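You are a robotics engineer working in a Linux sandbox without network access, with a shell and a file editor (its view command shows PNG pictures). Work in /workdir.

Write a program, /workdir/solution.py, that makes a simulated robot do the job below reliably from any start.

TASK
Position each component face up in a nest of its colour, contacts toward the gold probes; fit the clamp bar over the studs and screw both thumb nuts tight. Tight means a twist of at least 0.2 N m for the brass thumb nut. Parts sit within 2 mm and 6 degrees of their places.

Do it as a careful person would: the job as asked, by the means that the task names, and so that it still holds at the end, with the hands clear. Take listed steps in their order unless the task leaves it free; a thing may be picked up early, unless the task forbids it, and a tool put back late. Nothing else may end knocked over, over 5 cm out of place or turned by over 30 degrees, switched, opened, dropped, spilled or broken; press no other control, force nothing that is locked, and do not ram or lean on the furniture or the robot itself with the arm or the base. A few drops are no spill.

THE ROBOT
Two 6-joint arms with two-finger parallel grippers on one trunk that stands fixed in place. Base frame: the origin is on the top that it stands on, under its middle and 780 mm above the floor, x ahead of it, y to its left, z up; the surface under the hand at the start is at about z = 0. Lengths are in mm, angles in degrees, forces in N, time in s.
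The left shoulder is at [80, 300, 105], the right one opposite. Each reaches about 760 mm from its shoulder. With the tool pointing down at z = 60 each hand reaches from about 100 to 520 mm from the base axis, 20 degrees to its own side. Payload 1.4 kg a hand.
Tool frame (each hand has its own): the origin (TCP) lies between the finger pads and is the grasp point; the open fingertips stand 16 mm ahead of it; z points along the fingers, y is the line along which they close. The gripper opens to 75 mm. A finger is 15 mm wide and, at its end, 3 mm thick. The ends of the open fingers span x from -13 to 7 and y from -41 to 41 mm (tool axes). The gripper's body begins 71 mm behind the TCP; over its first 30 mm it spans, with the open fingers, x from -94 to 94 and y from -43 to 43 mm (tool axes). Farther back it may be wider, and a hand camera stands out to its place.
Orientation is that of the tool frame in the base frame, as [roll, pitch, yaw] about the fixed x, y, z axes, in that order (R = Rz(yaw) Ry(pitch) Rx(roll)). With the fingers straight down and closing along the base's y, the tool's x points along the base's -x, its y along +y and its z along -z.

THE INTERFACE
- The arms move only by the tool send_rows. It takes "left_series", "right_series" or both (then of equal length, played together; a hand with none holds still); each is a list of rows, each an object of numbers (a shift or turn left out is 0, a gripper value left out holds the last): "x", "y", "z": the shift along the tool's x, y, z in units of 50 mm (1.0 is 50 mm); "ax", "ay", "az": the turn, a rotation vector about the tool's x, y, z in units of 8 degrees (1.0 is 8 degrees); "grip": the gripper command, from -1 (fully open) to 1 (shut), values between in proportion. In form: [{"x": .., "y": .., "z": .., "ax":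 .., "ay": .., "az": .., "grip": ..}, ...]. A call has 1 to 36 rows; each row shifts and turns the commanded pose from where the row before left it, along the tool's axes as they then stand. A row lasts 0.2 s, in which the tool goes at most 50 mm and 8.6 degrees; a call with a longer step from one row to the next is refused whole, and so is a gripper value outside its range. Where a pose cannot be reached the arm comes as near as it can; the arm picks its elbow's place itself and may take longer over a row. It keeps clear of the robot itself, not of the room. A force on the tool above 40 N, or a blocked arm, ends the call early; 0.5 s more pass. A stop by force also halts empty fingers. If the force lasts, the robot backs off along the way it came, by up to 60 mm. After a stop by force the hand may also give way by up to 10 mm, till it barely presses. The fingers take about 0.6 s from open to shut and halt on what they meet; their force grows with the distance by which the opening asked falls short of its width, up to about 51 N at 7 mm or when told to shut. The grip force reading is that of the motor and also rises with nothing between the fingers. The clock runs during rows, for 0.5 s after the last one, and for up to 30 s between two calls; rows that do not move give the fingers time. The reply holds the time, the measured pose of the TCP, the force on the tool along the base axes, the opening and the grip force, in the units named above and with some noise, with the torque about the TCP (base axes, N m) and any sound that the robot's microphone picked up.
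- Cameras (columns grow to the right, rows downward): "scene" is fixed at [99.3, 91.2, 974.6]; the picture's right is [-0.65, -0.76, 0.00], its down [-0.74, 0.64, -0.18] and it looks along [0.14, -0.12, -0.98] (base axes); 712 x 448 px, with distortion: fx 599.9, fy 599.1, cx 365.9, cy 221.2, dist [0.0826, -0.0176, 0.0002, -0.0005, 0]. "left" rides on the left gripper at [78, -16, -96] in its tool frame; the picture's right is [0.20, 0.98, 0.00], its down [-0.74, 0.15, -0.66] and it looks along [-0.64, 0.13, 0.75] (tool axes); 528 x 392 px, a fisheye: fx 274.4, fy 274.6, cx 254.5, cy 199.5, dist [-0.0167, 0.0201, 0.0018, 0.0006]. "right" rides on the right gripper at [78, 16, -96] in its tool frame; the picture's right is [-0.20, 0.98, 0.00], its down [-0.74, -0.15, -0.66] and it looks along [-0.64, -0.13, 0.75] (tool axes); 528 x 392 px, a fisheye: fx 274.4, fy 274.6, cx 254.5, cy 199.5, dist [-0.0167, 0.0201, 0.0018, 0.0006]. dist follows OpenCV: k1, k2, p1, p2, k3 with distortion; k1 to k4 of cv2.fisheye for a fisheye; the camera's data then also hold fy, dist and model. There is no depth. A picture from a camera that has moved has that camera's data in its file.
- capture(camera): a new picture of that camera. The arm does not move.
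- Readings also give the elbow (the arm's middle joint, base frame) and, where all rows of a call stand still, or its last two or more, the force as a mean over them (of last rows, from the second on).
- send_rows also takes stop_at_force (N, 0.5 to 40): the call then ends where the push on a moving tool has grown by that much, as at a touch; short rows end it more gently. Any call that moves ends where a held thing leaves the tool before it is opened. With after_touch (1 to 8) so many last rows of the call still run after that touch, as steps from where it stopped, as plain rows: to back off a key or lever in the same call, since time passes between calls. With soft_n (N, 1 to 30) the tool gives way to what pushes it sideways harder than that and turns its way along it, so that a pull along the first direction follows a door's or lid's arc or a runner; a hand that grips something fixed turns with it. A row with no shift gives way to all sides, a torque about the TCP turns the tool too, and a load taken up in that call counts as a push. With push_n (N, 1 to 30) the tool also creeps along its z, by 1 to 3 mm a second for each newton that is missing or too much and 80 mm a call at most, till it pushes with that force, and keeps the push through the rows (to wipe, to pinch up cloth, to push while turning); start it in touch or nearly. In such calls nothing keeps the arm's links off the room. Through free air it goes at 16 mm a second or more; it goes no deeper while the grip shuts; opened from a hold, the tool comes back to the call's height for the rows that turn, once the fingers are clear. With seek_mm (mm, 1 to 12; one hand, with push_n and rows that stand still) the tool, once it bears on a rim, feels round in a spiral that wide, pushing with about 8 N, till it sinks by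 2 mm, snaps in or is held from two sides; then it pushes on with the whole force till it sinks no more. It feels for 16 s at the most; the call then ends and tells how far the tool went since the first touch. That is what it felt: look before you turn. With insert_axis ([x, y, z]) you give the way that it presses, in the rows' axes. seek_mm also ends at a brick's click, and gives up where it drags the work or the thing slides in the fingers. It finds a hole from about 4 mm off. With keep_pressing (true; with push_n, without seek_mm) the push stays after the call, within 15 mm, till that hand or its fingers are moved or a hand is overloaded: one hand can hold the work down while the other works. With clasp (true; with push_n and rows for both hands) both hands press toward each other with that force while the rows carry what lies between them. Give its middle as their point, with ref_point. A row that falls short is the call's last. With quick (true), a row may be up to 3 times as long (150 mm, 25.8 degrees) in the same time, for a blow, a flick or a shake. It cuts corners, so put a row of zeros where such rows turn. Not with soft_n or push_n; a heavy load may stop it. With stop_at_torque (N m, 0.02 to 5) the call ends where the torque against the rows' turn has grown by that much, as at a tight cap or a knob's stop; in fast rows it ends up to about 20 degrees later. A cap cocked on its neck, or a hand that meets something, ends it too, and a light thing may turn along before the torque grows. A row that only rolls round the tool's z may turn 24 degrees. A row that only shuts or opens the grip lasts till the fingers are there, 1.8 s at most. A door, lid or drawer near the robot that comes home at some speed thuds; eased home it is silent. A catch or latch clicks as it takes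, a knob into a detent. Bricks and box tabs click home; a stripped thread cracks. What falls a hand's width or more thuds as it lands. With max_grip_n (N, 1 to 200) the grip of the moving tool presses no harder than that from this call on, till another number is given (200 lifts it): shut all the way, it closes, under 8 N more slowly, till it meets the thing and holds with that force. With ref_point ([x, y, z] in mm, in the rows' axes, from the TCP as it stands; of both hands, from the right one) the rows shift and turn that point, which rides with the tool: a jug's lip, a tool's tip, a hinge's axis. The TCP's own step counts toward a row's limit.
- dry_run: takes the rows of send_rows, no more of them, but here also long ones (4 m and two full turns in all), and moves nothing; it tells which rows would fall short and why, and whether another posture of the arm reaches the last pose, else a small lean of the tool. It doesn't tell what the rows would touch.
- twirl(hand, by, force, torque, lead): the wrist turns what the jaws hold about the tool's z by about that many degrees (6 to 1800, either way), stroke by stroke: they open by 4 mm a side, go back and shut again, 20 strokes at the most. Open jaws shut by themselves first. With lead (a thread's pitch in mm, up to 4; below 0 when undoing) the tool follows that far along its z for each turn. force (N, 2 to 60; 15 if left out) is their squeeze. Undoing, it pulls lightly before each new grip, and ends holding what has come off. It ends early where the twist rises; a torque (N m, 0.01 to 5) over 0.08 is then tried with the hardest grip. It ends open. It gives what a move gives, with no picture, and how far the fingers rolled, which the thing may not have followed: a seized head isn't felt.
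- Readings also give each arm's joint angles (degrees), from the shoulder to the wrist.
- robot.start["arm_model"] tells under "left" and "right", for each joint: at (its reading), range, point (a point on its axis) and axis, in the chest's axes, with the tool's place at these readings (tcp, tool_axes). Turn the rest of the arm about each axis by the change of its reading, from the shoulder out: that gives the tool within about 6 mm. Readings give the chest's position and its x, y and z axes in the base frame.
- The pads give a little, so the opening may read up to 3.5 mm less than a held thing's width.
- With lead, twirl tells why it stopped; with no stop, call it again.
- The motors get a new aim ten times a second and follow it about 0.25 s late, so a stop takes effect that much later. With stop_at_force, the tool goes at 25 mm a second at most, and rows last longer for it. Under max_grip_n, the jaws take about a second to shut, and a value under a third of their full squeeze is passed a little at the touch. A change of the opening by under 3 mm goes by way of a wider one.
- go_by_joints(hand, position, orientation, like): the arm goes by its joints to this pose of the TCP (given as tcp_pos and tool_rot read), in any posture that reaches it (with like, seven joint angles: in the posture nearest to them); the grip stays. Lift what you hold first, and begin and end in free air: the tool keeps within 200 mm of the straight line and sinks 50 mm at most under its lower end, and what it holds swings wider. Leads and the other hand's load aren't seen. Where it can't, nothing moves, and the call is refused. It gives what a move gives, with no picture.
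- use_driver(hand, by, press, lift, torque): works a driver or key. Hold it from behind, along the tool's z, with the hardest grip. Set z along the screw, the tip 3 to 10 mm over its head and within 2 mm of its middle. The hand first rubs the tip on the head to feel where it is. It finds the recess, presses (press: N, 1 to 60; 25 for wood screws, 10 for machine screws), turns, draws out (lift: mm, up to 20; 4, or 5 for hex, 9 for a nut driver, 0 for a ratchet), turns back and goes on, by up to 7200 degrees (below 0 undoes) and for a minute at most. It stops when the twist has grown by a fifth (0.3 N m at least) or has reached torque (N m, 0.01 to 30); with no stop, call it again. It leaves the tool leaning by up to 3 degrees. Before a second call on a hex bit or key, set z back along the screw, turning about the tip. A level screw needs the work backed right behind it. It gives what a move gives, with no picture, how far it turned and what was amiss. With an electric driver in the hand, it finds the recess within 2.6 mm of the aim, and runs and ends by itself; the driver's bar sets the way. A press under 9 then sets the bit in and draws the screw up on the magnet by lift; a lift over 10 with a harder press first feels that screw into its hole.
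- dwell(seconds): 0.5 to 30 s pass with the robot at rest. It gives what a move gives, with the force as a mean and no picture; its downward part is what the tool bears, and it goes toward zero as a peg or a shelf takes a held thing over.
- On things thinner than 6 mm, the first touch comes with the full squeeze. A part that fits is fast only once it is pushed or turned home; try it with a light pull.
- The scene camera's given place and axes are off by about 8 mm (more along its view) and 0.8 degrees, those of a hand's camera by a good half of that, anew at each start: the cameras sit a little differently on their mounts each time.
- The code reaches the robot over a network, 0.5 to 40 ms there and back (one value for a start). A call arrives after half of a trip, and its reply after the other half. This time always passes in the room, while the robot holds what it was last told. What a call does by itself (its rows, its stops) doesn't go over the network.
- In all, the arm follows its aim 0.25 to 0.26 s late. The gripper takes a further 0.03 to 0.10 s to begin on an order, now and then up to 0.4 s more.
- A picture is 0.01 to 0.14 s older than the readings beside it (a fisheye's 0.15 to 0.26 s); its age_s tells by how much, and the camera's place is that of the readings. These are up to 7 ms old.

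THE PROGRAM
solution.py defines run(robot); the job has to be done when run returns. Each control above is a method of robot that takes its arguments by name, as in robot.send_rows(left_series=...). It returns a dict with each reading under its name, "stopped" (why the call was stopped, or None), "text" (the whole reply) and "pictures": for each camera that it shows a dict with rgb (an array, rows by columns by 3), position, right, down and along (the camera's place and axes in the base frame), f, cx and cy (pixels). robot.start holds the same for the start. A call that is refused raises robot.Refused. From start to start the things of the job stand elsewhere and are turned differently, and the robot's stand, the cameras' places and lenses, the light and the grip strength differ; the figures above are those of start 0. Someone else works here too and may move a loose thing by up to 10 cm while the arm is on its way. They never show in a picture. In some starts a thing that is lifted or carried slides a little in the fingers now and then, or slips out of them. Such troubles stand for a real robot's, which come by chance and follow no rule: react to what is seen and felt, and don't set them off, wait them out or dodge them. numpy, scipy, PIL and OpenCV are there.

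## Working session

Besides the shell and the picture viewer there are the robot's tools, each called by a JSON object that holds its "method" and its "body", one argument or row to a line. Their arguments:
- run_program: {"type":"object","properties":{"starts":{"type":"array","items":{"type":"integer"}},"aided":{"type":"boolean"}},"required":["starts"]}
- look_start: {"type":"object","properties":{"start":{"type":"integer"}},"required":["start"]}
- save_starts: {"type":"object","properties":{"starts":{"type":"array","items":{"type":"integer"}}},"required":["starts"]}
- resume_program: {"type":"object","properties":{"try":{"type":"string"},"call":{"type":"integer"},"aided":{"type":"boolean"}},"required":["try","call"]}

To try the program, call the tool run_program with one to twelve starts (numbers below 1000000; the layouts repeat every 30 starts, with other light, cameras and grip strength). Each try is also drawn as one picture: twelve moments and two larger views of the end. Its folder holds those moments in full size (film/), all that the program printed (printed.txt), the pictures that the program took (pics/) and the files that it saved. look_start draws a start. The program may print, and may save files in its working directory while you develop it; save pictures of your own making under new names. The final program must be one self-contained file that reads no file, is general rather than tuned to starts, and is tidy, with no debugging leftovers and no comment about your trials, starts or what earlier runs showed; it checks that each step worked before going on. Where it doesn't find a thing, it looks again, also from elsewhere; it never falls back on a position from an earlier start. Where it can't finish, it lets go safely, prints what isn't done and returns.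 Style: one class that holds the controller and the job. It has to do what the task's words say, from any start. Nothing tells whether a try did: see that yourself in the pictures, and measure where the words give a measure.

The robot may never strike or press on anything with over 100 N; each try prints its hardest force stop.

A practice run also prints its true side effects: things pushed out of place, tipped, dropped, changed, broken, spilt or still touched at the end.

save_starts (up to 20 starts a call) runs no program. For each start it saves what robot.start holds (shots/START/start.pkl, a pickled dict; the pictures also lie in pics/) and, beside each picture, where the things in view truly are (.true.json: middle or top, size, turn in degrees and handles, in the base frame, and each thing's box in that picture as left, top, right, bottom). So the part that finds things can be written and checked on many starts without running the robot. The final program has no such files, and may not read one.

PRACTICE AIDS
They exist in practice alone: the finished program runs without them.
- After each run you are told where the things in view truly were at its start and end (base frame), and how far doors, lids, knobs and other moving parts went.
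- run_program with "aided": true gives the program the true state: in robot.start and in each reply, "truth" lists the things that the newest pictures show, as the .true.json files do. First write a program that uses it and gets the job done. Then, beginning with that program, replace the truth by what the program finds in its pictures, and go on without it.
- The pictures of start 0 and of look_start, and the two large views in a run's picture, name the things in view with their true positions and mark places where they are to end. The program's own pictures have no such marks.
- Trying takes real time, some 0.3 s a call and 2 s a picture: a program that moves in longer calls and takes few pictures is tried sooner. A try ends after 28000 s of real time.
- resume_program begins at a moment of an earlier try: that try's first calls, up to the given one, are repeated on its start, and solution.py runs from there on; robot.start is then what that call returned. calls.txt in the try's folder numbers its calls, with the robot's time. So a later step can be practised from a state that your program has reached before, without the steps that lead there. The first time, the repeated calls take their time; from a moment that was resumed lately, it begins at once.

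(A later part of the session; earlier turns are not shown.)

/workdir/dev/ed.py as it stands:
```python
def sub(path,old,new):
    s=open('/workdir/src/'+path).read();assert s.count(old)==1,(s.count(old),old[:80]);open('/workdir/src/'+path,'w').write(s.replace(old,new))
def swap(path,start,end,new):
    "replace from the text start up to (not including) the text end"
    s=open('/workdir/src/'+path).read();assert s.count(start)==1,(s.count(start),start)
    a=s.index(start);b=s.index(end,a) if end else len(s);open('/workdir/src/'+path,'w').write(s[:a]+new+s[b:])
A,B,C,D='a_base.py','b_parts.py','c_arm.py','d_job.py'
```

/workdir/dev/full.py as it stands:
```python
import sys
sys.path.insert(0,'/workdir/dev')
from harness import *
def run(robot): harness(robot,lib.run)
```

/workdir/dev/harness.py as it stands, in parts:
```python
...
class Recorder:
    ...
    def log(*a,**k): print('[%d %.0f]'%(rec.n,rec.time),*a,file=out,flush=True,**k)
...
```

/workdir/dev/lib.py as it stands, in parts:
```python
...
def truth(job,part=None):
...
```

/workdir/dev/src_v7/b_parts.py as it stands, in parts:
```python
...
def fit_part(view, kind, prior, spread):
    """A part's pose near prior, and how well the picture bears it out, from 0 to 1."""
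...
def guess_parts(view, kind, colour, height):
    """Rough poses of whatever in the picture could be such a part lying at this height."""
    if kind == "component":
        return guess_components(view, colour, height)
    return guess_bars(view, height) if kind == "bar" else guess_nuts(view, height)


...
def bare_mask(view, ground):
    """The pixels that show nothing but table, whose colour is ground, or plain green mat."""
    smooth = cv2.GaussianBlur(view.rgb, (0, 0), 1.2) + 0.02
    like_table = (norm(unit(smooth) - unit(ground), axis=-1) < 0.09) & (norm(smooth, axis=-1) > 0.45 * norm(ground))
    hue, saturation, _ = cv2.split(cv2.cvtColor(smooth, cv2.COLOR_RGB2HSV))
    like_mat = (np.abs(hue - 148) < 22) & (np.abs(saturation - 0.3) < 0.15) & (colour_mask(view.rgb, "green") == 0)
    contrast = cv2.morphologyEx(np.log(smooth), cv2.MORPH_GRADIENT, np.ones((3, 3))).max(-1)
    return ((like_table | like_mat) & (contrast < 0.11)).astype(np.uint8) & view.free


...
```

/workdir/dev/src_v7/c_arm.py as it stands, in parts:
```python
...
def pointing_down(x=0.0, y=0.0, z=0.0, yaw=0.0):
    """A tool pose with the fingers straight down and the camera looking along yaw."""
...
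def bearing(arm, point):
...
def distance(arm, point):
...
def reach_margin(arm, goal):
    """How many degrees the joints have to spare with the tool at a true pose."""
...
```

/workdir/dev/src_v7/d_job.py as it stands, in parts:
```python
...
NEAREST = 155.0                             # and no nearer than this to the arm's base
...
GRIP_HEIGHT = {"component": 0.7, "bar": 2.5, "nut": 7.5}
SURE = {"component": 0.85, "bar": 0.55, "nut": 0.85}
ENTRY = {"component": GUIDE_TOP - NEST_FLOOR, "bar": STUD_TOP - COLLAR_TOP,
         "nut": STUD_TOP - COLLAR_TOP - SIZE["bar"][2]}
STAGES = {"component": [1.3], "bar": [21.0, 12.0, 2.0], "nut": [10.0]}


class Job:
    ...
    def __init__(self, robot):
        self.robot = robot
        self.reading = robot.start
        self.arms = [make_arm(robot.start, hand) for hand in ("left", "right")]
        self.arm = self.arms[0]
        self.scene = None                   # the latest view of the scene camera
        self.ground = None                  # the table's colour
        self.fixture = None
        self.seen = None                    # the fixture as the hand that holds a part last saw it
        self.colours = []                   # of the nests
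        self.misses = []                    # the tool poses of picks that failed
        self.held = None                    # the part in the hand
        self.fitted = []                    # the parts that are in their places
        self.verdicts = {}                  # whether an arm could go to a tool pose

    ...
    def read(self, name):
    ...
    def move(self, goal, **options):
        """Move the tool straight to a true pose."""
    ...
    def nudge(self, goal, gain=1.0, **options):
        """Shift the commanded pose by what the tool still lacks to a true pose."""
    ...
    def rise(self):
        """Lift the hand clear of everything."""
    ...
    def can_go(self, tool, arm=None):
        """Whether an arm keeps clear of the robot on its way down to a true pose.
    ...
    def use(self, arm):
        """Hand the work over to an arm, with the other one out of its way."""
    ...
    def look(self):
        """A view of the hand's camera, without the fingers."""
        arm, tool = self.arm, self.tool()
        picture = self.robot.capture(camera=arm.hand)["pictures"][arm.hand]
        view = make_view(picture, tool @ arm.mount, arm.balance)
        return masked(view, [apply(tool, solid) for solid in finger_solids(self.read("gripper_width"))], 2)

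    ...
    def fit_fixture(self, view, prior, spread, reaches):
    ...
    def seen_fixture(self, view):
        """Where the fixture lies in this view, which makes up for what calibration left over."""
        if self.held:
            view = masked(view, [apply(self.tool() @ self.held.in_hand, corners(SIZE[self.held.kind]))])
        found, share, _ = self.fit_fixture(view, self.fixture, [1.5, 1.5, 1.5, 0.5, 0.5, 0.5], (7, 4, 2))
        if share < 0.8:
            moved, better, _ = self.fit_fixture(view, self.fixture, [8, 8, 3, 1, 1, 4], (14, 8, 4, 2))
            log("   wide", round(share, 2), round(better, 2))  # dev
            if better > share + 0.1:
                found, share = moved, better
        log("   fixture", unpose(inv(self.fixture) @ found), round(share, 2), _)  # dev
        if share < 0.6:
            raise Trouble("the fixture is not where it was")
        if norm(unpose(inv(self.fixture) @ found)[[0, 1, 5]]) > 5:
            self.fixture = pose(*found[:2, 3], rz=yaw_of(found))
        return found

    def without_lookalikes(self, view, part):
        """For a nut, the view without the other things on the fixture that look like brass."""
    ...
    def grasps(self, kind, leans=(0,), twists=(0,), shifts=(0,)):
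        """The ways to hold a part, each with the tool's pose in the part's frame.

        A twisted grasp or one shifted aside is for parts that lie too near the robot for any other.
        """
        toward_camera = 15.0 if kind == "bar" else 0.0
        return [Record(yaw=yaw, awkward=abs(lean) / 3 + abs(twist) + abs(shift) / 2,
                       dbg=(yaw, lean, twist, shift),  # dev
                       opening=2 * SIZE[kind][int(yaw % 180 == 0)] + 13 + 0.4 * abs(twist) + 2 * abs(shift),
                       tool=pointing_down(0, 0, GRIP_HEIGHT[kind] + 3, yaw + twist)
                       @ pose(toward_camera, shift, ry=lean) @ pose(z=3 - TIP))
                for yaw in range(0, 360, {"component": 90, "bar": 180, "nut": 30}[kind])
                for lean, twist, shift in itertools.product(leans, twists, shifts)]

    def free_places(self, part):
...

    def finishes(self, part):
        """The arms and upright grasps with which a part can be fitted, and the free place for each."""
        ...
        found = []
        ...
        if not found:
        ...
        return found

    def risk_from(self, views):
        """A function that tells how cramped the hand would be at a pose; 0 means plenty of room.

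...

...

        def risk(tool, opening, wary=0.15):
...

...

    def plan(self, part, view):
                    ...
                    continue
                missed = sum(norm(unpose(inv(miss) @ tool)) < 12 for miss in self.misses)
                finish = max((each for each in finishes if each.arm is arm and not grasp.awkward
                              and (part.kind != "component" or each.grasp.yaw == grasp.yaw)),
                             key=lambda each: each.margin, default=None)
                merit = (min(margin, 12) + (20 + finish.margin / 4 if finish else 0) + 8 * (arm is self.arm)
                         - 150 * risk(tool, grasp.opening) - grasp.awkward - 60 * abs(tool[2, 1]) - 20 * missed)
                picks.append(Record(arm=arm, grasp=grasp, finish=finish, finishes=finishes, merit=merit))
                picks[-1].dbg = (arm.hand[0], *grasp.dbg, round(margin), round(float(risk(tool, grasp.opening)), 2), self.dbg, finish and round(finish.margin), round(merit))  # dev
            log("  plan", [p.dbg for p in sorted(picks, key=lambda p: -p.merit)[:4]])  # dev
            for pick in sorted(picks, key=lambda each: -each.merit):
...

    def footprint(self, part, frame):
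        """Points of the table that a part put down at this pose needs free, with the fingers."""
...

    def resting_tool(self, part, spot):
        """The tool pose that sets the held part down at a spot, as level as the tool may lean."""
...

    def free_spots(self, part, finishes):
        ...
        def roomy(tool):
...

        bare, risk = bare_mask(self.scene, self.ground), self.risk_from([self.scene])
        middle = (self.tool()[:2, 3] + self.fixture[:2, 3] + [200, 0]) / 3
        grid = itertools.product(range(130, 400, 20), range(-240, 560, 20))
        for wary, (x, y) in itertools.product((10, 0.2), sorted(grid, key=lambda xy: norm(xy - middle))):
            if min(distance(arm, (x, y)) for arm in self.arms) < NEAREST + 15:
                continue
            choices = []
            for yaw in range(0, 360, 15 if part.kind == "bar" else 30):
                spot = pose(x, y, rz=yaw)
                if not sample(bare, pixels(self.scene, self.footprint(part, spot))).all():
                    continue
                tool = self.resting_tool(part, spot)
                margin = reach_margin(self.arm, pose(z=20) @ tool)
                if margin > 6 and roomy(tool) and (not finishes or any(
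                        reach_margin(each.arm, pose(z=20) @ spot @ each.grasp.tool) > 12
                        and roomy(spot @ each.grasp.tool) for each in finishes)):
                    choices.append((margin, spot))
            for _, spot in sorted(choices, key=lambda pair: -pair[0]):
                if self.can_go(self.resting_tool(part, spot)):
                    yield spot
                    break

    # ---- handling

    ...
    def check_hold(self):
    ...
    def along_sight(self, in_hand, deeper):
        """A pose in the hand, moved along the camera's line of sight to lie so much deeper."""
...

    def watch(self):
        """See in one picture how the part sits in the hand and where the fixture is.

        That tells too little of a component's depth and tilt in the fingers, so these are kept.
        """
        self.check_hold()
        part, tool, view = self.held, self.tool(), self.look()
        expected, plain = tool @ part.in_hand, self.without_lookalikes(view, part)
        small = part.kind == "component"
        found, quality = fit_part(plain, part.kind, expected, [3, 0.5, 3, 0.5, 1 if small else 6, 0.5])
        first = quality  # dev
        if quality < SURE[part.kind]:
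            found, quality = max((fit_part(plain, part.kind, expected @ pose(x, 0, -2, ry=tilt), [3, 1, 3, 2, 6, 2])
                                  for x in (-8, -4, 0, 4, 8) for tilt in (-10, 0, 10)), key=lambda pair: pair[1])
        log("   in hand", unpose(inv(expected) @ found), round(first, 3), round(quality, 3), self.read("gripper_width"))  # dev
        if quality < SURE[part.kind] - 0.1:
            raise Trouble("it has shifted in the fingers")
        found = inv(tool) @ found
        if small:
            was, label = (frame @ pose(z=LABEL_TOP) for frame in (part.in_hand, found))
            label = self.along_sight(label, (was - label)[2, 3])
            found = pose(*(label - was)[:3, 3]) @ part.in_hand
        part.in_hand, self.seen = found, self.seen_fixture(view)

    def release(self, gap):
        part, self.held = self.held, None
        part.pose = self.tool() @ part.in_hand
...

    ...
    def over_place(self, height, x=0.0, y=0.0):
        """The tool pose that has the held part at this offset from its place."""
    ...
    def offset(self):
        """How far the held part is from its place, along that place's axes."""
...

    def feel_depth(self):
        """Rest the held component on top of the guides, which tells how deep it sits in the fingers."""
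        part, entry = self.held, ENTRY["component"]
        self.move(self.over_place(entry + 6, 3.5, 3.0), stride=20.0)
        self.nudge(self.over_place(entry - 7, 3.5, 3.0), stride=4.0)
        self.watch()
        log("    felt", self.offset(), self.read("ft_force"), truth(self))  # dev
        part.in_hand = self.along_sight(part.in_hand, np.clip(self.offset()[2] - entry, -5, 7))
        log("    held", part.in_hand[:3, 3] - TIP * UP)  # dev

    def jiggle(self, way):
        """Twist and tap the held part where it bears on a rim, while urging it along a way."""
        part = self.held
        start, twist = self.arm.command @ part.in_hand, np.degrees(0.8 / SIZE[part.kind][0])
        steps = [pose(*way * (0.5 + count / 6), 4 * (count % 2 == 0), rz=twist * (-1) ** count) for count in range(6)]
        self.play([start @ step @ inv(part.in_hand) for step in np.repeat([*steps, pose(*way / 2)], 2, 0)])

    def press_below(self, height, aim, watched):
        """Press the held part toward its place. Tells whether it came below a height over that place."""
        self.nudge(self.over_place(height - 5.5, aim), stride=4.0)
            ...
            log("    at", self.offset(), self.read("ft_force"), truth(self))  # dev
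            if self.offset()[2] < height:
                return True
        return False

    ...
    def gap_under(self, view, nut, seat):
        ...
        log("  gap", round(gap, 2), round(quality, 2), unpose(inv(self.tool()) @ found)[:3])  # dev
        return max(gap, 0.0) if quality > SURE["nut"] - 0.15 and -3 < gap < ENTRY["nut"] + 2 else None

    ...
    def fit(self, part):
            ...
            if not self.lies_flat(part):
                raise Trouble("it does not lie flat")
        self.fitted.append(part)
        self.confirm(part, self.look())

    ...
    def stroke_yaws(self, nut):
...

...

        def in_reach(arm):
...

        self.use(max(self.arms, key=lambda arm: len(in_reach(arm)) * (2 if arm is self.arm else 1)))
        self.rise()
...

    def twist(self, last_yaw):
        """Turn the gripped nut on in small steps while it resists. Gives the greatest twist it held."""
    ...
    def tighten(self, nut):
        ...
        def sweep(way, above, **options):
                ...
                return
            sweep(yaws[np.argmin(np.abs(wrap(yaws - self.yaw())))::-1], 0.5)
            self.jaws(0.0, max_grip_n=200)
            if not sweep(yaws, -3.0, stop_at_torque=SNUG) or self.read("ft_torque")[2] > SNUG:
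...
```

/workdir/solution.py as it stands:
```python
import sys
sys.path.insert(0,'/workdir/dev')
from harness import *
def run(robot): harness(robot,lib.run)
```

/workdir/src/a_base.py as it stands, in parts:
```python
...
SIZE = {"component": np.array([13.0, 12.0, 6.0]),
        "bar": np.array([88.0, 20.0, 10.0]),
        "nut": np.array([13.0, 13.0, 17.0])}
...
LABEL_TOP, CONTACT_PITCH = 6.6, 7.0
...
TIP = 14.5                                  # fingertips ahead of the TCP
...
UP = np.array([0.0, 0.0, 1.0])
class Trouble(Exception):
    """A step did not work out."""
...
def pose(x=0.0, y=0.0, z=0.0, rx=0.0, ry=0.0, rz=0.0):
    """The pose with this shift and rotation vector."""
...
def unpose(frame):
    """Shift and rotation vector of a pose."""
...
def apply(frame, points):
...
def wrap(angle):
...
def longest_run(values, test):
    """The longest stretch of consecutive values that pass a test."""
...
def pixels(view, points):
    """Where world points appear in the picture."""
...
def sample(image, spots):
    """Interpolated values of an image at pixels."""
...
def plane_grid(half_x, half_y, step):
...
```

View /workdir/dev/v.png

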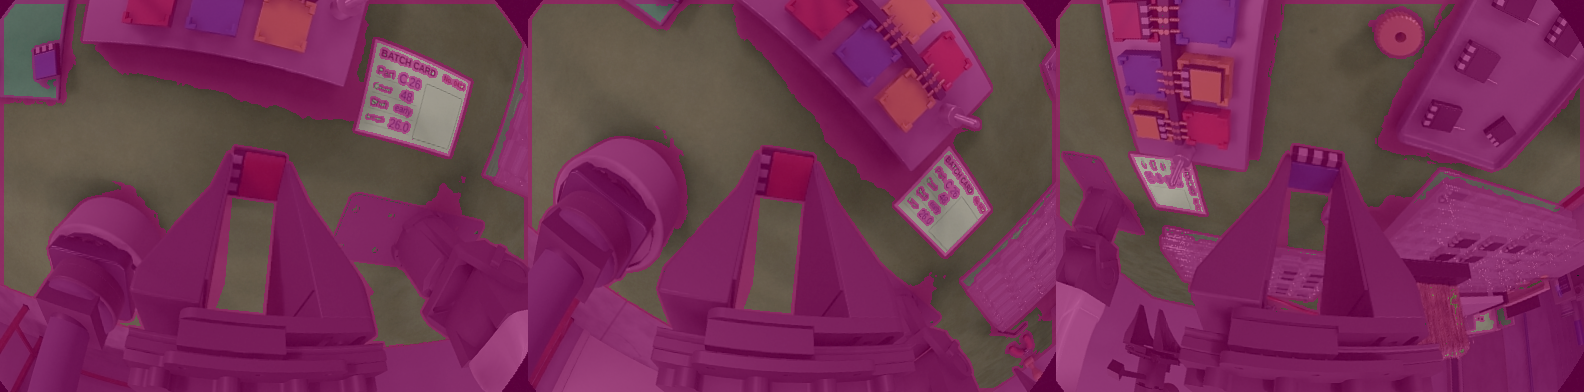

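```bash
cd /workdir/dev && cat > e.py <<'EOF'
from ed import *
sub(B,"(norm(smooth, axis=-1) > 0.45 * norm(ground))","(norm(smooth, axis=-1) > 0.28 * norm(ground))")
swap(D,'''        """A view of the hand's camera, without the fingers."""''','''        picture = self.robot.capture(camera=arm.hand)''','''        """A view of the hand's camera, without the fingers. Pictures lag, so the arm rests first."""
        self.reading = self.robot.dwell(seconds=0.5)
        arm, tool = self.arm, self.tool()
''')
swap(D,"        found, share, _ = self.fit_fixture(view, self.fixture, [1.5",'''        log("   fixture"''','''        found, share, _ = self.fit_fixture(view, self.fixture, [2.5, 2.5, 2, 0.5, 0.5, 0.5], (10, 5, 3, 2))
        if share < 0.85:
            moved, better, _ = self.fit_fixture(view, self.fixture, [8, 8, 3, 1, 1, 4], (16, 10, 5, 3, 2))
            log("   wide", round(share, 2), round(better, 2))  # dev
            if better > share + 0.05:
                found, share = moved, better
''')
# finishes
swap(D,"    def finishes(self, part):","    def risk_from(",'''    def missed(self, tool):
        """How often work at about this tool pose has failed."""
        return sum(norm(unpose(inv(miss) @ tool)) < 10 for miss in self.misses)

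    def finishes(self, part):
        """The arms and grasps with which a part can be fitted, and the free place for each.

        They are upright ones, unless all of those have failed or are out of reach.
        """
        options = []
        for arm, place, grasp in itertools.product(self.arms, self.free_places(part),
                                                   self.grasps(part.kind, (0, -15, 15))):
            tool = self.fixture @ place @ grasp.tool
            if part.kind == "nut" or grasp.yaw % 180 == 0:
                options.append(Record(arm=arm, place=place, grasp=grasp, tool=tool,
                                      rank=2 * self.missed(tool) + (grasp.lean != 0)))
        for rank in sorted({option.rank for option in options}):
            found = [option for option in options if option.rank == rank]
            for each in found:
                each.margin = min(20, *(reach_margin(each.arm, pose(z=height) @ each.tool)
                                        for height in (0, ENTRY[part.kind] + 10)))
            found = [each for each in found if each.margin > 3 and self.can_go(each.tool, each.arm)]
            if found:
                return found
        raise Trouble("its place is out of reach")

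''')
swap(D,"        return [Record(yaw=yaw, awkward","                for yaw in range(0, 360, {",'''        return [Record(yaw=yaw, lean=lean, awkward=abs(twist) + abs(shift) / 2,
                       dbg=(yaw, lean, twist, shift),  # dev
                       opening=2 * SIZE[kind][int(yaw % 180 == 0)] + 13 + 0.4 * abs(twist) + 2 * abs(shift),
                       tool=pointing_down(0, 0, GRIP_HEIGHT[kind] + 3 + (kind != "nut") * abs(lean) / 12, yaw + twist)
                       @ pose(toward_camera, shift, ry=lean) @ pose(z=3 - TIP))
''')
swap(D,"                missed = sum(","                picks.append(",'''                finish = max((each for each in finishes
                              if each.arm is arm and each.grasp.lean == grasp.lean and not grasp.awkward
                              and (part.kind != "component" or each.grasp.yaw == grasp.yaw)),
                             key=lambda each: each.margin, default=None)
                merit = (min(margin, 12) + (20 + finish.margin / 4 if finish else 0) + 8 * (arm is self.arm)
                         - 150 * risk(tool, grasp.opening) - 20 * self.missed(tool)
                         - abs(grasp.lean) / 3 - grasp.awkward - 60 * abs(tool[2, 1]))
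''')
sub(D,"# the tool poses of picks that failed","# the tool poses at which a pick or a fit failed")
# put down
swap(D,"    def footprint(","    def resting_tool",'''    def footprint(self, part, frame, margin=13):
        """Points of the table that a part put down at this pose needs free, with the fingers."""
        return apply(frame, plane_grid(*SIZE[part.kind][:2] + margin, 3))

''')
swap(D,"        bare, risk = bare_mask(self.scene","    # ---- handling",'''        bare, risk = bare_mask(self.scene, self.ground), self.risk_from([self.scene])
        middle = (self.tool()[:2, 3] + self.fixture[:2, 3] + [200, 0]) / 3
        grid = sorted((xy for xy in itertools.product(range(130, 400, 15), range(-240, 560, 15))
                       if min(distance(arm, xy) for arm in self.arms) > NEAREST + 15),
                      key=lambda xy: norm(xy - middle))
        for (wary, room), (x, y) in itertools.product(((10, 22), (10, 15), (0.2, 15)), grid):
            choices = []
            for yaw in range(0, 360, 15 if part.kind == "bar" else 30):
                spot = pose(x, y, rz=yaw)
                if not sample(bare, pixels(self.scene, self.footprint(part, spot, room))).all():
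                    continue
                tool = self.resting_tool(part, spot)
                margin = reach_margin(self.arm, pose(z=20) @ tool)
                if margin > 6 and roomy(tool) and (not finishes or any(
                        reach_margin(each.arm, pose(z=20) @ spot @ each.grasp.tool) > 12
                        and roomy(spot @ each.grasp.tool) for each in finishes)):
                    choices.append((margin, spot))
            for _, spot in sorted(choices, key=lambda pair: -pair[0]):
                if self.can_go(self.resting_tool(part, spot)):
                    yield spot
                    break

''')
# watch
swap(D,"    def watch(self):","    def release(",'''    def watch(self):
        """See in one picture how the part sits in the hand and where the fixture is.

        That tells too little of a small part's depth and tilt in the fingers, so these are kept.
        """
        view = self.look()
        self.check_hold()
        part, tool, small = self.held, self.tool(), self.held.kind in FACE
        expected, plain, tilt = tool @ part.in_hand, self.without_lookalikes(view, part), 1 if small else 6
        found, quality = fit_part(plain, part.kind, expected, [3, 0.5, 3, 0.5, tilt, 0.5])
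        first = quality  # dev
        if quality < SURE[part.kind]:
            starts = [expected @ pose(x, 0, -2, ry=tilt * turn) for x in range(-8, 9, 4) for turn in (-2, 0, 2)]
            found, quality = max((fit_part(plain, part.kind, start, [3, 1, 3, 2, tilt, 2]) for start in starts),
                                 key=lambda pair: pair[1])
        log("   in hand", unpose(inv(expected) @ found), round(first, 3), round(quality, 3), self.read("gripper_width"))  # dev
        if quality < SURE[part.kind] - 0.1:
            raise Trouble("it has shifted in the fingers")
        found = inv(tool) @ found
        if small:
            was, face = (frame @ pose(z=FACE[part.kind]) for frame in (part.in_hand, found))
            face = self.along_sight(face, (was - face)[2, 3])
            found = pose(*(face - was)[:3, 3]) @ part.in_hand
        part.in_hand, self.seen = found, self.seen_fixture(view)

''')
sub(D,'''STAGES = {"component": [1.3], "bar": [21.0, 12.0, 2.0], "nut": [10.0]}
''','''STAGES = {"component": [1.3], "bar": [21.0, 12.0, 2.0], "nut": [10.0]}
FACE = {"component": LABEL_TOP, "nut": 14.0}        # how high on a small part lies what the camera sees
''')
swap(D,"    def feel_depth(","    def jiggle(",'''    def feel_depth(self):
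        """Rest the held part off centre on its guides or stud, which tells how deep it sits in the fingers."""
        part, entry, aside = self.held, ENTRY[self.held.kind], (3.5, 3.5)
        for _ in range(3):
            self.move(self.over_place(entry + 6, *aside), stride=20.0)
            self.nudge(self.over_place(entry - 7, *aside), stride=4.0)
            self.watch()
            log("    felt", self.offset(), self.read("ft_force"), truth(self))  # dev
            if norm(self.offset()[:2] - aside) < 3:
                part.in_hand = self.along_sight(part.in_hand, np.clip(self.offset()[2] - entry, -5, 7))
                log("    held", part.in_hand[:3, 3] - TIP * UP)  # dev
                return
        raise Trouble("something is in the way of the hand")

''')
sub(D,'''            if kind == "component":
                self.feel_depth()''','''            if kind in FACE:
                self.feel_depth()''')
sub(D,'''            if self.offset()[2] < height:
                return True
''','''            if self.offset()[2] < height or (count and self.fingers_bear()):
                return True
''')
sub(D,'''    def press_below(self, height, aim, watched):
        """Press the held part toward its place. Tells whether it came below a height over that place."""''','''    def fingers_bear(self):
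        """Whether a component hangs right over its nest, and only the fingers stand on the guides."""
        aside = (inv(self.seen @ self.held.place) @ self.tool())[0, 3]
        return self.held.kind == "component" and abs(aside) > 1.8 and np.all(np.abs(self.offset()) < [0.7, 0.7, 4.5])

    def press_below(self, height, aim, watched):
        """Press the held part toward its place. Tells whether it came below a height over that place."""''')
sub(D,'''        aside = (inv(self.seen @ self.held.place) @ self.tool())[0, 3]''','''        aside = apply(inv(self.seen @ self.held.place) @ self.tool(), TIP * UP)[0]''')
sub(D,'''        self.watch()
        for aim in (0, 0, 0.8, -0.8):''','''        self.watch()
        self.misses.append(self.over_place(0))
        for aim in (0, 0, 0.8, -0.8):''')
sub(D,'''                raise Trouble("it does not lie flat")
''','''                raise Trouble("it does not lie flat")
            self.misses.pop()
''')
sub(D,'quality > SURE["nut"] - 0.15 and','quality > SURE["nut"] - 0.3 and')
swap(D,"        self.use(max(self.arms, key=lambda arm: len(in_reach","    def twist(",'''        for arm in sorted(self.arms, key=lambda arm: -len(in_reach(arm)) * (2 if arm is self.arm else 1)):
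            self.use(arm)
            self.rise()
            yaws = longest_run(in_reach(arm), lambda yaw: self.can_go(tool(yaw, -3)))
            if len(yaws) > 4:
                log("  yaws", self.arm.hand, np.array(yaws)[[0, -1]] - bearing(self.arm, stud))  # dev
                return yaws
        raise Trouble("no hand has room to turn it")

''')
sub(D,'''            sweep(yaws[np.argmin(np.abs(wrap(yaws - self.yaw())))::-1], 0.5)
''','''            if not sweep(yaws[np.argmin(np.abs(wrap(yaws - self.yaw())))::-1], 0.5):
                yaws = yaws[2:] if len(yaws) > 5 else yaws
                continue
''')
EOF
python3 e.py && cd .. && cp dev/full.py solution.py && dev/lg 030_start8 540 600 | cut -c1-200
```

```text
[541 602]   yaws left [ 96. -96.]
[544 611]    fixture [-1.73 -1.53  0.62  0.02  0.36  0.16] 0.95 98
[544 611]   gap 6.1 0.91 [-1.11  0.46 35.63]
[547 620]    turned [-0.6, -2.1, 5.2] [0.36, 0.12, 0.01] 24.6
[549 621]    fixture [-1.47  1.64  3.83  0.47  0.62 -0.17] 0.86 72
[549 621]   gap 6.76 0.9 [ 1.45  0.11 20.64]
[552 634]    turned [-0.3, 0.4, 2.7] [-0.39, -0.01, 0.09] 25.0
[554 635]    fixture [-0.87  1.97  3.53  0.58  0.72 -0.27] 0.87 79
[554 635]   gap 6.65 0.89 [-1.86 -1.   23.55]
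[557 648]    turned [0.3, -0.3, 2.3] [-0.06, -0.07, 0.03] 24.3
[559 649]    fixture [-0.56  2.56  3.74  0.69  0.62 -0.32] 0.86 77
[559 649]   gap 6.1 0.89 [-1.91 -0.92 23.34]
[562 664]    turned [-0.1, -1.8, 3.8] [-0.05, 0.09, 0.03] 24.6
[564 664]    wide 0.46 0.88
[564 664]    fixture [-0.77  2.73  3.89  0.79  0.62 -0.36] 0.88 78
[564 664]   gap 5.71 0.89 [-1.86 -0.91 22.89]
[567 678]    turned [0.3, 1.7, 1.5] [-0.39, -0.01, 0.04] 24.6
[569 679]    wide 0.72 0.87
[569 679]    fixture [-0.54  2.63  3.62  0.58  0.73 -0.36] 0.87 78
[569 679]   gap 4.95 0.89 [-3.39 -0.82 24.56]
[572 692]    turned [0.4, 0.5, 1.8] [-0.27, -0.03, 0.0] 24.3
[573 693]    SYNC [ 0.98 -0.1  -1.03 -0.12 -0.03 -1.  ]
[575 694]    wide 0.61 0.87
[575 694]    fixture [-0.95  2.55  3.8   0.33  0.86 -0.33] 0.87 78
[575 694]   gap 4.09 0.91 [-3.17 -0.88 23.81]
[578 708]    turned [0.9, 0.6, 3.4] [-0.07, 0.06, 0.07] 25.0
[580 709]    fixture [-0.92  2.09  3.68  0.7   0.54 -0.3 ] 0.89 78
[580 709]   gap 4.13 0.9 [-1.51 -0.62 22.89]
[583 722]    turned [0.4, 0.9, 3.5] [-0.3, 0.02, 0.04] 24.6
[585 723]    wide 0.47 0.88
[585 723]    fixture [-0.62  2.63  3.46  0.59  0.69 -0.45] 0.88 77
[585 723]   gap 3.34 0.91 [-1.03 -0.45 23.19]
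[588 738]    turned [-0.5, -2.3, 2.6] [0.35, 0.09, 0.09] 24.3
[590 739]    wide 0.45 0.89
[590 739]    fixture [-0.57  2.75  3.72  0.66  0.64 -0.38] 0.89 77
[590 739]   gap 2.87 0.9 [-1.51 -1.09 23.44]
[593 753]    turned [0.7, 0.9, 1.3] [-0.34, -0.03, 0.02] 25.0
[594 754]    SYNC [ 0.42 -0.8   0.03 -0.02 -0.12 -1.11]
[596 754]    fixture [-0.66  2.49  3.5   0.47  0.72 -0.25] 0.89 80
[596 754]   gap 2.45 0.87 [-4.45 -1.74 23.77]
[599 767]    turned [1.3, 1.2, 1.6] [-0.37, 0.02, 0.01] 24.6
```

{"method": "run_program", "body": {
  "starts": [1,7,3,5,6,10],
  "aided": true
}}

```text
start 1: the program ran to its end; ended at 1046 s after 809 calls; force stops 0; side effects: none; picture: runs/031_start1/film.png
truly, at the start (base frame, mm): test fixture middle [227.0, -63.0, 29.0], turned -141.0 degrees; red component middle [464.0, 158.0, 3.0], turned -139.0 degrees; blue component middle [283.0, 219.0, 7.0], turned -96.0 degrees; yellow component middle [334.0, 274.0, 7.0], turned -162.0 degrees; blue component middle [238.0, 176.0, 7.0], turned 136.0 degrees; yellow component middle [233.0, 344.0, 3.0], turned 139.0 degrees; red component middle [316.0, 106.0, 7.0], turned 0.0 degrees; clamp bar middle [390.0, 198.0, 9.0], turned -90.0 degrees; brass thumb nut middle [403.0, 51.0, 9.0], turned -34.0 degrees; brass thumb nut middle [302.0, 148.0, 13.0], turned 74.0 degrees; finished component middle [401.0, -325.0, 27.0], turned -90.0 degrees; finished component middle [358.0, -325.0, 27.0], turned -89.0 degrees; finished component middle [444.0, -324.0, 27.0], turned -90.0 degrees; finished component middle [401.0, -358.0, 27.0], turned -89.0 degrees; finished component middle [444.0, -357.0, 27.0], turned -89.0 degrees; second near bristle tuft middle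 [464.0, -188.0, 115.0], turned to -0.0 degrees (shut 0.0, open 50.0)
truly, at the end (base frame, mm): test fixture middle [227.0, -63.0, 29.0], turned -141.0 degrees; red component middle [208.0, -107.0, 30.0], turned -141.0 degrees; blue component middle [273.0, -54.0, 30.0], turned -141.0 degrees; yellow component middle [180.0, -72.0, 29.0], turned 39.0 degrees; blue component middle [213.0, -45.0, 29.0], turned 39.0 degrees; yellow component middle [241.0, -81.0, 30.0], turned -141.0 degrees; red component middle [245.0, -19.0, 29.0], turned 39.0 degrees; clamp bar middle [227.0, -63.0, 38.0], turned -141.0 degrees; brass thumb nut middle [286.0, -15.0, 52.0], turned 91.0 degrees; brass thumb nut middle [168.0, -111.0, 52.0], turned 124.0 degrees; hex key middle [225.0, -590.0, 3.0], turned -75.0 degrees; finished component middle [315.0, -391.0, 10.0], turned -89.0 degrees; upper front blister tray middle [337.0, -391.0, 26.0], turned -90.0 degrees; blister tray middle [337.0, -391.0, 9.0], turned -90.0 degrees; reject bin middle [360.0, 490.0, 30.0], turned -90.0 degrees; finished component middle [358.0, -391.0, 27.0], turned -88.0 degrees
truly, parts that move: second near bristle tuft turns from 0 (shut) to 50 (open) degrees: -0 at the start, -0 to -0 on the way, -0 at the end; first near bristle tuft turns from 0 (shut) to 50 (open) degrees: 0 at the start, 0 to 0 on the way, 0 at the end; first near bristle tips slides from 0 (shut) to 28 (open) mm: -0 at the start, -0 to -0 on the way, -0 at the end; first left bristle tuft turns from 0 (shut) to 50 (open) degrees: 0 at the start, 0 to 0 on the way, 0 at the end; parts scale tare button slides from 0 (shut) to 2 (open) mm: -0 at the start, -0 to -0 on the way, -0 at the end; second near bristle tips slides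 from 0 (shut) to 28 (open) mm: -0 at the start, -0 to -0 on the way, -0 at the end; first left bristle tips slides from 0 (shut) to 28 (open) mm: -0 at the start, -0 to -0 on the way, -0 at the end; gauge button slides from 0 (shut) to 4 (open) mm: -0 at the start, -0 to -0 on the way, -0 at the end
seating a yellow component: it is no longer where it was seen
seating a yellow component: it is not in the fingers
Done.

start 7: the program ran to its end; ended at 1067 s after 877 calls; force stops 0; side effects: none; picture: runs/031_start7/film.png
truly, at the start (base frame, mm): test fixture middle [228.0, -89.0, 28.0], turned 126.0 degrees; red component middle [207.0, 50.0, 7.0], turned -148.0 degrees; blue component middle [187.0, 221.0, 7.0], turned -54.0 degrees; yellow component middle [170.0, 276.0, 3.0], turned -33.0 degrees; blue component middle [284.0, 76.0, 7.0], turned -63.0 degrees; yellow component middle [293.0, 196.0, 7.0], turned -14.0 degrees; red component middle [220.0, 148.0, 7.0], turned 122.0 degrees; clamp bar middle [340.0, 148.0, 9.0], turned -90.0 degrees; brass thumb nut middle [435.0, 102.0, 9.0], turned 167.0 degrees; brass thumb nut middle [289.0, 143.0, 13.0], turned -24.0 degrees; finished component middle [308.0, -375.0, 27.0], turned -89.0 degrees; second near bristle tuft middle [414.0, -238.0, 115.0], turned to -0.0 degrees (shut 0.0, open 50.0); second near bristle tips middle [414.0, -238.0, 147.0], slid to -0.0 (shut 0.0, open 28.0); finished component middle [351.0, -375.0, 27.0], turned -90.0 degrees; parts scale tare button middle [464.0, 345.0, 19.0], slid to -0.0 (shut 0.0, open 2.0); good bin middle [310.0, 310.0, 30.0], turned -88.0 degrees
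truly, at the end (base frame, mm): test fixture middle [228.0, -89.0, 28.0], turned 126.0 degrees; red component middle [271.0, -110.0, 29.0], turned -54.0 degrees; blue component middle [246.0, -76.0, 29.0], turned -54.0 degrees; yellow component middle [221.0, -42.0, 29.0], turned -54.0 degrees; blue component middle [235.0, -137.0, 29.0], turned 126.0 degrees; yellow component middle [210.0, -103.0, 29.0], turned 126.0 degrees; red component middle [185.0, -69.0, 29.0], turned 126.0 degrees; clamp bar middle [228.0, -89.0, 38.0], turned -54.0 degrees; brass thumb nut middle [273.0, -151.0, 51.0], turned -40.0 degrees; brass thumb nut middle [183.0, -28.0, 51.0], turned -97.0 degrees; finished component middle [265.0, -441.0, 10.0], turned -89.0 degrees; upper front blister tray middle [287.0, -441.0, 26.0], turned -90.0 degrees; blister tray middle [287.0, -441.0, 9.0], turned -90.0 degrees; finished component middle [308.0, -441.0, 27.0], turned -88.0 degrees; finished component middle [308.0, -375.0, 27.0], turned -89.0 degrees; reject bin middle [310.0, 440.0, 30.0], turned -90.0 degrees
truly, parts that move: second near bristle tuft turns from 0 (shut) to 50 (open) degrees: -0 at the start, -0 to -0 on the way, -0 at the end; second near bristle tips slides from 0 (shut) to 28 (open) mm: -0 at the start, -0 to -0 on the way, -0 at the end; parts scale tare button slides from 0 (shut) to 2 (open) mm: -0 at the start, -0 to -0 on the way, -0 at the end; first near bristle tuft turns from 0 (shut) to 50 (open) degrees: 0 at the start, 0 to 0 on the way, 0 at the end; first near bristle tips slides from 0 (shut) to 28 (open) mm: -0 at the start, -0 to -0 on the way, -0 at the end; first left bristle tuft turns from 0 (shut) to 50 (open) degrees: 0 at the start, 0 to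 0 on the way, 0 at the end; first left bristle tips slides from 0 (shut) to 28 (open) mm: -0 at the start, -0 to -0 on the way, -0 at the end; gauge button slides from 0 (shut) to 4 (open) mm: -0 at the start, -0 to -0 on the way, -0 at the end
seating a yellow component: it is no longer where it was seen
Done.

start 3: the program ran to its end; ended at 966 s after 787 calls; force stops 0; side effects: none; picture: runs/031_start3/film.png
truly, at the start (base frame, mm): test fixture middle [220.0, 100.0, 28.0], turned 0.0 degrees; red component middle [162.0, 288.0, 7.0], turned -66.0 degrees; blue component middle [197.0, 468.0, 3.0], turned -108.0 degrees; yellow component middle [200.0, 359.0, 7.0], turned -122.0 degrees; blue component middle [240.0, 273.0, 7.0], turned 49.0 degrees; yellow component middle [288.0, 263.0, 7.0], turned 106.0 degrees; red component middle [245.0, 316.0, 7.0], turned -84.0 degrees; clamp bar middle [340.0, 348.0, 9.0], turned -90.0 degrees; brass thumb nut middle [216.0, 189.0, 9.0], turned -174.0 degrees; brass thumb nut middle [348.0, 209.0, 9.0], turned -35.0 degrees; air hose middle [389.0, -333.0, 82.0]; finished component middle [394.0, -306.0, 27.0], turned -91.0 degrees; finished component middle [351.0, -307.0, 27.0], turned -90.0 degrees; finished component middle [351.0, -274.0, 27.0], turned -91.0 degrees; finished component middle [394.0, -240.0, 27.0], turned -88.0 degrees; raw component middle [418.0, 237.0, 7.0], turned -83.0 degrees
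truly, at the end (base frame, mm): test fixture middle [220.0, 100.0, 28.0], turned 0.0 degrees; red component middle [179.0, 77.0, 29.0], turned -179.0 degrees; blue component middle [220.0, 78.0, 29.0], turned -179.0 degrees; yellow component middle [262.0, 78.0, 29.0], turned -180.0 degrees; blue component middle [178.0, 122.0, 29.0], turned 0.0 degrees; yellow component middle [220.0, 122.0, 29.0], turned 1.0 degrees; red component middle [262.0, 123.0, 29.0], turned 1.0 degrees; clamp bar middle [220.0, 101.0, 38.0], turned 0.0 degrees; brass thumb nut middle [296.0, 100.0, 51.0], turned 114.0 degrees; brass thumb nut middle [144.0, 100.0, 51.0], turned -96.0 degrees; hex key middle [175.0, -440.0, 3.0], turned -75.0 degrees; pliers middle [167.0, -631.0, 8.0], turned -86.0 degrees; parts mat middle [250.0, 348.0, 2.0], turned -90.0 degrees; good bin middle [310.0, 510.0, 30.0], turned -88.0 degrees; pressure knob middle [300.0, -630.0, 112.0], turned to 200.0 degrees (shut 0.0, open 280.0); reject bin middle [310.0, 640.0, 30.0], turned -90.0 degrees
truly, parts that move: first near bristle tuft turns from 0 (shut) to 50 (open) degrees: 0 at the start, 0 to 0 on the way, 0 at the end; first near bristle tips slides from 0 (shut) to 28 (open) mm: -0 at the start, -0 to -0 on the way, -0 at the end; first left bristle tuft turns from 0 (shut) to 50 (open) degrees: 0 at the start, 0 to 0 on the way, 0 at the end; pressure knob turns from 0 (shut) to 280 (open) degrees: 200 at the start, 200 to 200 on the way, 200 at the end; second near bristle tuft turns from 0 (shut) to 50 (open) degrees: -0 at the start, -0 to -0 on the way, 0 at the end; parts scale tare button slides from 0 (shut) to 2 (open) mm: -0 at the start, -0 to -0 on the way, -0 at the end; second near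 bristle tips slides from 0 (shut) to 28 (open) mm: -0 at the start, -0 to -0 on the way, -0 at the end; first left bristle tips slides from 0 (shut) to 28 (open) mm: -0 at the start, -0 to -0 on the way, -0 at the end
seating a red component: it is no longer where it was seen
Done.

start 5: the program ran to its end; ended at 1062 s after 868 calls; force stops 0; side effects: none; picture: runs/031_start5/film.png
truly, at the start (base frame, mm): test fixture middle [278.0, 140.0, 28.0], turned 96.0 degrees; red component middle [274.0, 287.0, 7.0], turned 166.0 degrees; blue component middle [243.0, 405.0, 7.0], turned 142.0 degrees; yellow component middle [210.0, 346.0, 7.0], turned 73.0 degrees; blue component middle [390.0, 218.0, 3.0], turned -38.0 degrees; yellow component middle [238.0, 489.0, 3.0], turned -131.0 degrees; red component middle [380.0, 152.0, 3.0], turned -81.0 degrees; clamp bar middle [390.0, 348.0, 9.0], turned -90.0 degrees; brass thumb nut middle [335.0, 427.0, 13.0], turned 2.0 degrees; brass thumb nut middle [327.0, 314.0, 13.0], turned -90.0 degrees; air hose middle [439.0, -333.0, 82.0]; finished component middle [401.0, -307.0, 27.0], turned -90.0 degrees; finished component middle [401.0, -274.0, 27.0], turned -91.0 degrees; finished component middle [444.0, -306.0, 27.0], turned -91.0 degrees; finished component middle [358.0, -241.0, 27.0], turned -88.0 degrees; finished component middle [444.0, -240.0, 27.0], turned -88.0 degrees
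truly, at the end (base frame, mm): test fixture middle [278.0, 140.0, 28.0], turned 96.0 degrees; red component middle [252.0, 180.0, 29.0], turned 96.0 degrees; blue component middle [301.0, 142.0, 29.0], turned -84.0 degrees; yellow component middle [255.0, 138.0, 29.0], turned 96.0 degrees; blue component middle [260.0, 96.0, 29.0], turned 96.0 degrees; yellow component middle [297.0, 184.0, 29.0], turned -85.0 degrees; red component middle [305.0, 100.0, 29.0], turned -84.0 degrees; clamp bar middle [278.0, 141.0, 38.0], turned -84.0 degrees; brass thumb nut middle [285.0, 64.0, 51.0], turned 105.0 degrees; brass thumb nut middle [271.0, 216.0, 51.0], turned 134.0 degrees; hex key middle [225.0, -440.0, 3.0], turned -75.0 degrees; pliers middle [217.0, -631.0, 8.0], turned -86.0 degrees; parts mat middle [300.0, 348.0, 2.0], turned -90.0 degrees; good bin middle [360.0, 510.0, 30.0], turned -88.0 degrees; pressure knob middle [350.0, -630.0, 112.0], turned to 200.0 degrees (shut 0.0, open 280.0); reject bin middle [360.0, 640.0, 30.0], turned -90.0 degrees
truly, parts that move: pressure knob turns from 0 (shut) to 280 (open) degrees: 200 at the start, 200 to 200 on the way, 200 at the end; first near bristle tuft turns from 0 (shut) to 50 (open) degrees: 0 at the start, 0 to 0 on the way, 0 at the end; first near bristle tips slides from 0 (shut) to 28 (open) mm: -0 at the start, -0 to -0 on the way, -0 at the end; first left bristle tuft turns from 0 (shut) to 50 (open) degrees: 0 at the start, 0 to 2.3 on the way, -0 at the end; first left bristle tips slides from 0 (shut) to 28 (open) mm: -0 at the start, -0 to -0 on the way, -0 at the end; second near bristle tuft turns from 0 (shut) to 50 (open) degrees: -0 at the start, -0 to -0 on the way, -0 at the end; second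 near bristle tips slides from 0 (shut) to 28 (open) mm: -0 at the start, -0 to -0 on the way, -0 at the end; parts scale tare button slides from 0 (shut) to 2 (open) mm: -0 at the start, -0 to -0 on the way, -0 at the end
seating a red component: it is no longer where it was seen
Done.

start 6: the program ran to its end; ended at 985 s after 826 calls; force stops 0; side effects: none; picture: runs/031_start6/film.png
truly, at the start (base frame, mm): test fixture middle [223.0, 34.0, 28.0], turned 23.0 degrees; red component middle [223.0, 159.0, 7.0], turned 107.0 degrees; blue component middle [225.0, 291.0, 7.0], turned 6.0 degrees; yellow component middle [242.0, 345.0, 7.0], turned -102.0 degrees; blue component middle [271.0, 169.0, 7.0], turned 28.0 degrees; yellow component middle [221.0, 394.0, 3.0], turned 85.0 degrees; red component middle [219.0, 204.0, 7.0], turned 91.0 degrees; clamp bar middle [390.0, 248.0, 9.0], turned -90.0 degrees; brass thumb nut middle [318.0, 322.0, 13.0], turned 176.0 degrees; brass thumb nut middle [341.0, 145.0, 11.0], turned 97.0 degrees; finished component middle [401.0, -308.0, 27.0], turned -89.0 degrees; finished component middle [401.0, -275.0, 27.0], turned -90.0 degrees; finished component middle [358.0, -275.0, 27.0], turned -89.0 degrees; finished component middle [444.0, -307.0, 27.0], turned -89.0 degrees; finished component middle [444.0, -274.0, 27.0], turned -90.0 degrees; finished component middle [358.0, -341.0, 27.0], turned -88.0 degrees
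truly, at the end (base frame, mm): test fixture middle [223.0, 34.0, 28.0], turned 23.0 degrees; red component middle [193.0, -3.0, 29.0], turned -156.0 degrees; blue component middle [231.0, 14.0, 29.0], turned -156.0 degrees; yellow component middle [270.0, 30.0, 29.0], turned -157.0 degrees; blue component middle [175.0, 39.0, 29.0], turned 23.0 degrees; yellow component middle [214.0, 55.0, 29.0], turned 23.0 degrees; red component middle [253.0, 71.0, 29.0], turned 23.0 degrees; clamp bar middle [223.0, 34.0, 38.0], turned -157.0 degrees; brass thumb nut middle [293.0, 64.0, 51.0], turned 41.0 degrees; brass thumb nut middle [153.0, 4.0, 51.0], turned 177.0 degrees; hex key middle [225.0, -540.0, 3.0], turned -75.0 degrees; reject bin middle [360.0, 540.0, 30.0], turned -90.0 degrees; pliers middle [217.0, -731.0, 8.0], turned -86.0 degrees; finished component middle [315.0, -341.0, 10.0], turned -89.0 degrees; good bin middle [360.0, 409.0, 30.0], turned -88.0 degrees; upper front blister tray middle [337.0, -341.0, 26.0], turned -90.0 degrees
truly, parts that move: first near bristle tuft turns from 0 (shut) to 50 (open) degrees: 0 at the start, 0 to 0 on the way, 0 at the end; first near bristle tips slides from 0 (shut) to 28 (open) mm: -0 at the start, -0 to -0 on the way, -0 at the end; first left bristle tuft turns from 0 (shut) to 50 (open) degrees: 0 at the start, 0 to 0 on the way, 0 at the end; second near bristle tuft turns from 0 (shut) to 50 (open) degrees: -0 at the start, -0 to -0 on the way, -0 at the end; parts scale tare button slides from 0 (shut) to 2 (open) mm: -0 at the start, -0 to -0 on the way, -0 at the end
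Done.

start 10: the program ran to its end; ended at 1200 s after 1054 calls; force stops 0; side effects: none; picture: runs/031_start10/film.png
truly, at the start (base frame, mm): test fixture middle [171.0, 144.0, 29.0], turned -82.0 degrees; red component middle [162.0, 338.0, 7.0], turned -66.0 degrees; blue component middle [273.0, 481.0, 7.0], turned -8.0 degrees; yellow component middle [188.0, 407.0, 7.0], turned 46.0 degrees; blue component middle [222.0, 340.0, 7.0], turned -102.0 degrees; yellow component middle [176.0, 530.0, 3.0], turned 137.0 degrees; red component middle [323.0, 262.0, 3.0], turned -170.0 degrees; clamp bar middle [340.0, 398.0, 9.0], turned -90.0 degrees; brass thumb nut middle [238.0, 383.0, 13.0], turned -86.0 degrees; brass thumb nut middle [215.0, 472.0, 13.0], turned 0.0 degrees; air hose middle [389.0, -283.0, 82.0]; finished component middle [394.0, -256.0, 27.0], turned -91.0 degrees; finished component middle [351.0, -257.0, 27.0], turned -90.0 degrees; terminal block middle [406.0, -343.0, 7.0], turned -82.0 degrees; finished component middle [351.0, -224.0, 27.0], turned -91.0 degrees; air hose middle [487.0, -312.0, 34.0]
truly, at the end (base frame, mm): test fixture middle [171.0, 144.0, 29.0], turned -82.0 degrees; red component middle [199.0, 105.0, 30.0], turned -82.0 degrees; blue component middle [149.0, 141.0, 29.0], turned 98.0 degrees; yellow component middle [155.0, 99.0, 30.0], turned 98.0 degrees; blue component middle [188.0, 188.0, 29.0], turned -82.0 degrees; yellow component middle [193.0, 147.0, 29.0], turned -82.0 degrees; red component middle [144.0, 182.0, 29.0], turned 98.0 degrees; clamp bar middle [172.0, 143.0, 38.0], turned 98.0 degrees; brass thumb nut middle [161.0, 219.0, 51.0], turned -135.0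 degrees; brass thumb nut middle [182.0, 68.0, 52.0], turned 86.0 degrees; pliers middle [167.0, -581.0, 8.0], turned -86.0 degrees; hex key middle [175.0, -390.0, 3.0], turned -75.0 degrees; pressure needle middle [258.0, -580.0, 84.0], turned to 135.0 degrees (shut 0.0, open 270.0); parts mat middle [250.0, 398.0, 2.0], turned -90.0 degrees; pressure knob middle [300.0, -580.0, 112.0], turned to 200.0 degrees (shut 0.0, open 280.0); good bin middle [317.0, 569.0, 30.0], turned -85.0 degrees
truly, parts that move: pressure knob turns from 0 (shut) to 280 (open) degrees: 200 at the start, 200 to 200 on the way, 200 at the end; first near bristle tuft turns from 0 (shut) to 50 (open) degrees: 0 at the start, 0 to 0 on the way, 0 at the end; first near bristle tips slides from 0 (shut) to 28 (open) mm: -0 at the start, -0 to -0 on the way, -0 at the end; second near bristle tuft turns from 0 (shut) to 50 (open) degrees: -0 at the start, -0 to -0 on the way, -0 at the end; second near bristle tips slides from 0 (shut) to 28 (open) mm: -0 at the start, -0 to -0 on the way, -0 at the end; first left bristle tuft turns from 0 (shut) to 50 (open) degrees: 0 at the start, 0 to 0 on the way, 0 at the end; first left bristle tips slides from 0 (shut) to 28 (open) mm: -0 at the start, -0 to -0 on the way, -0 at the end; pressure needle turns from 0 (shut) to 270 (open) degrees: 135 at the start, 135 to 135 on the way, 135 at the end
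fitting the clamp bar: there is no room to put it down
Done.
```

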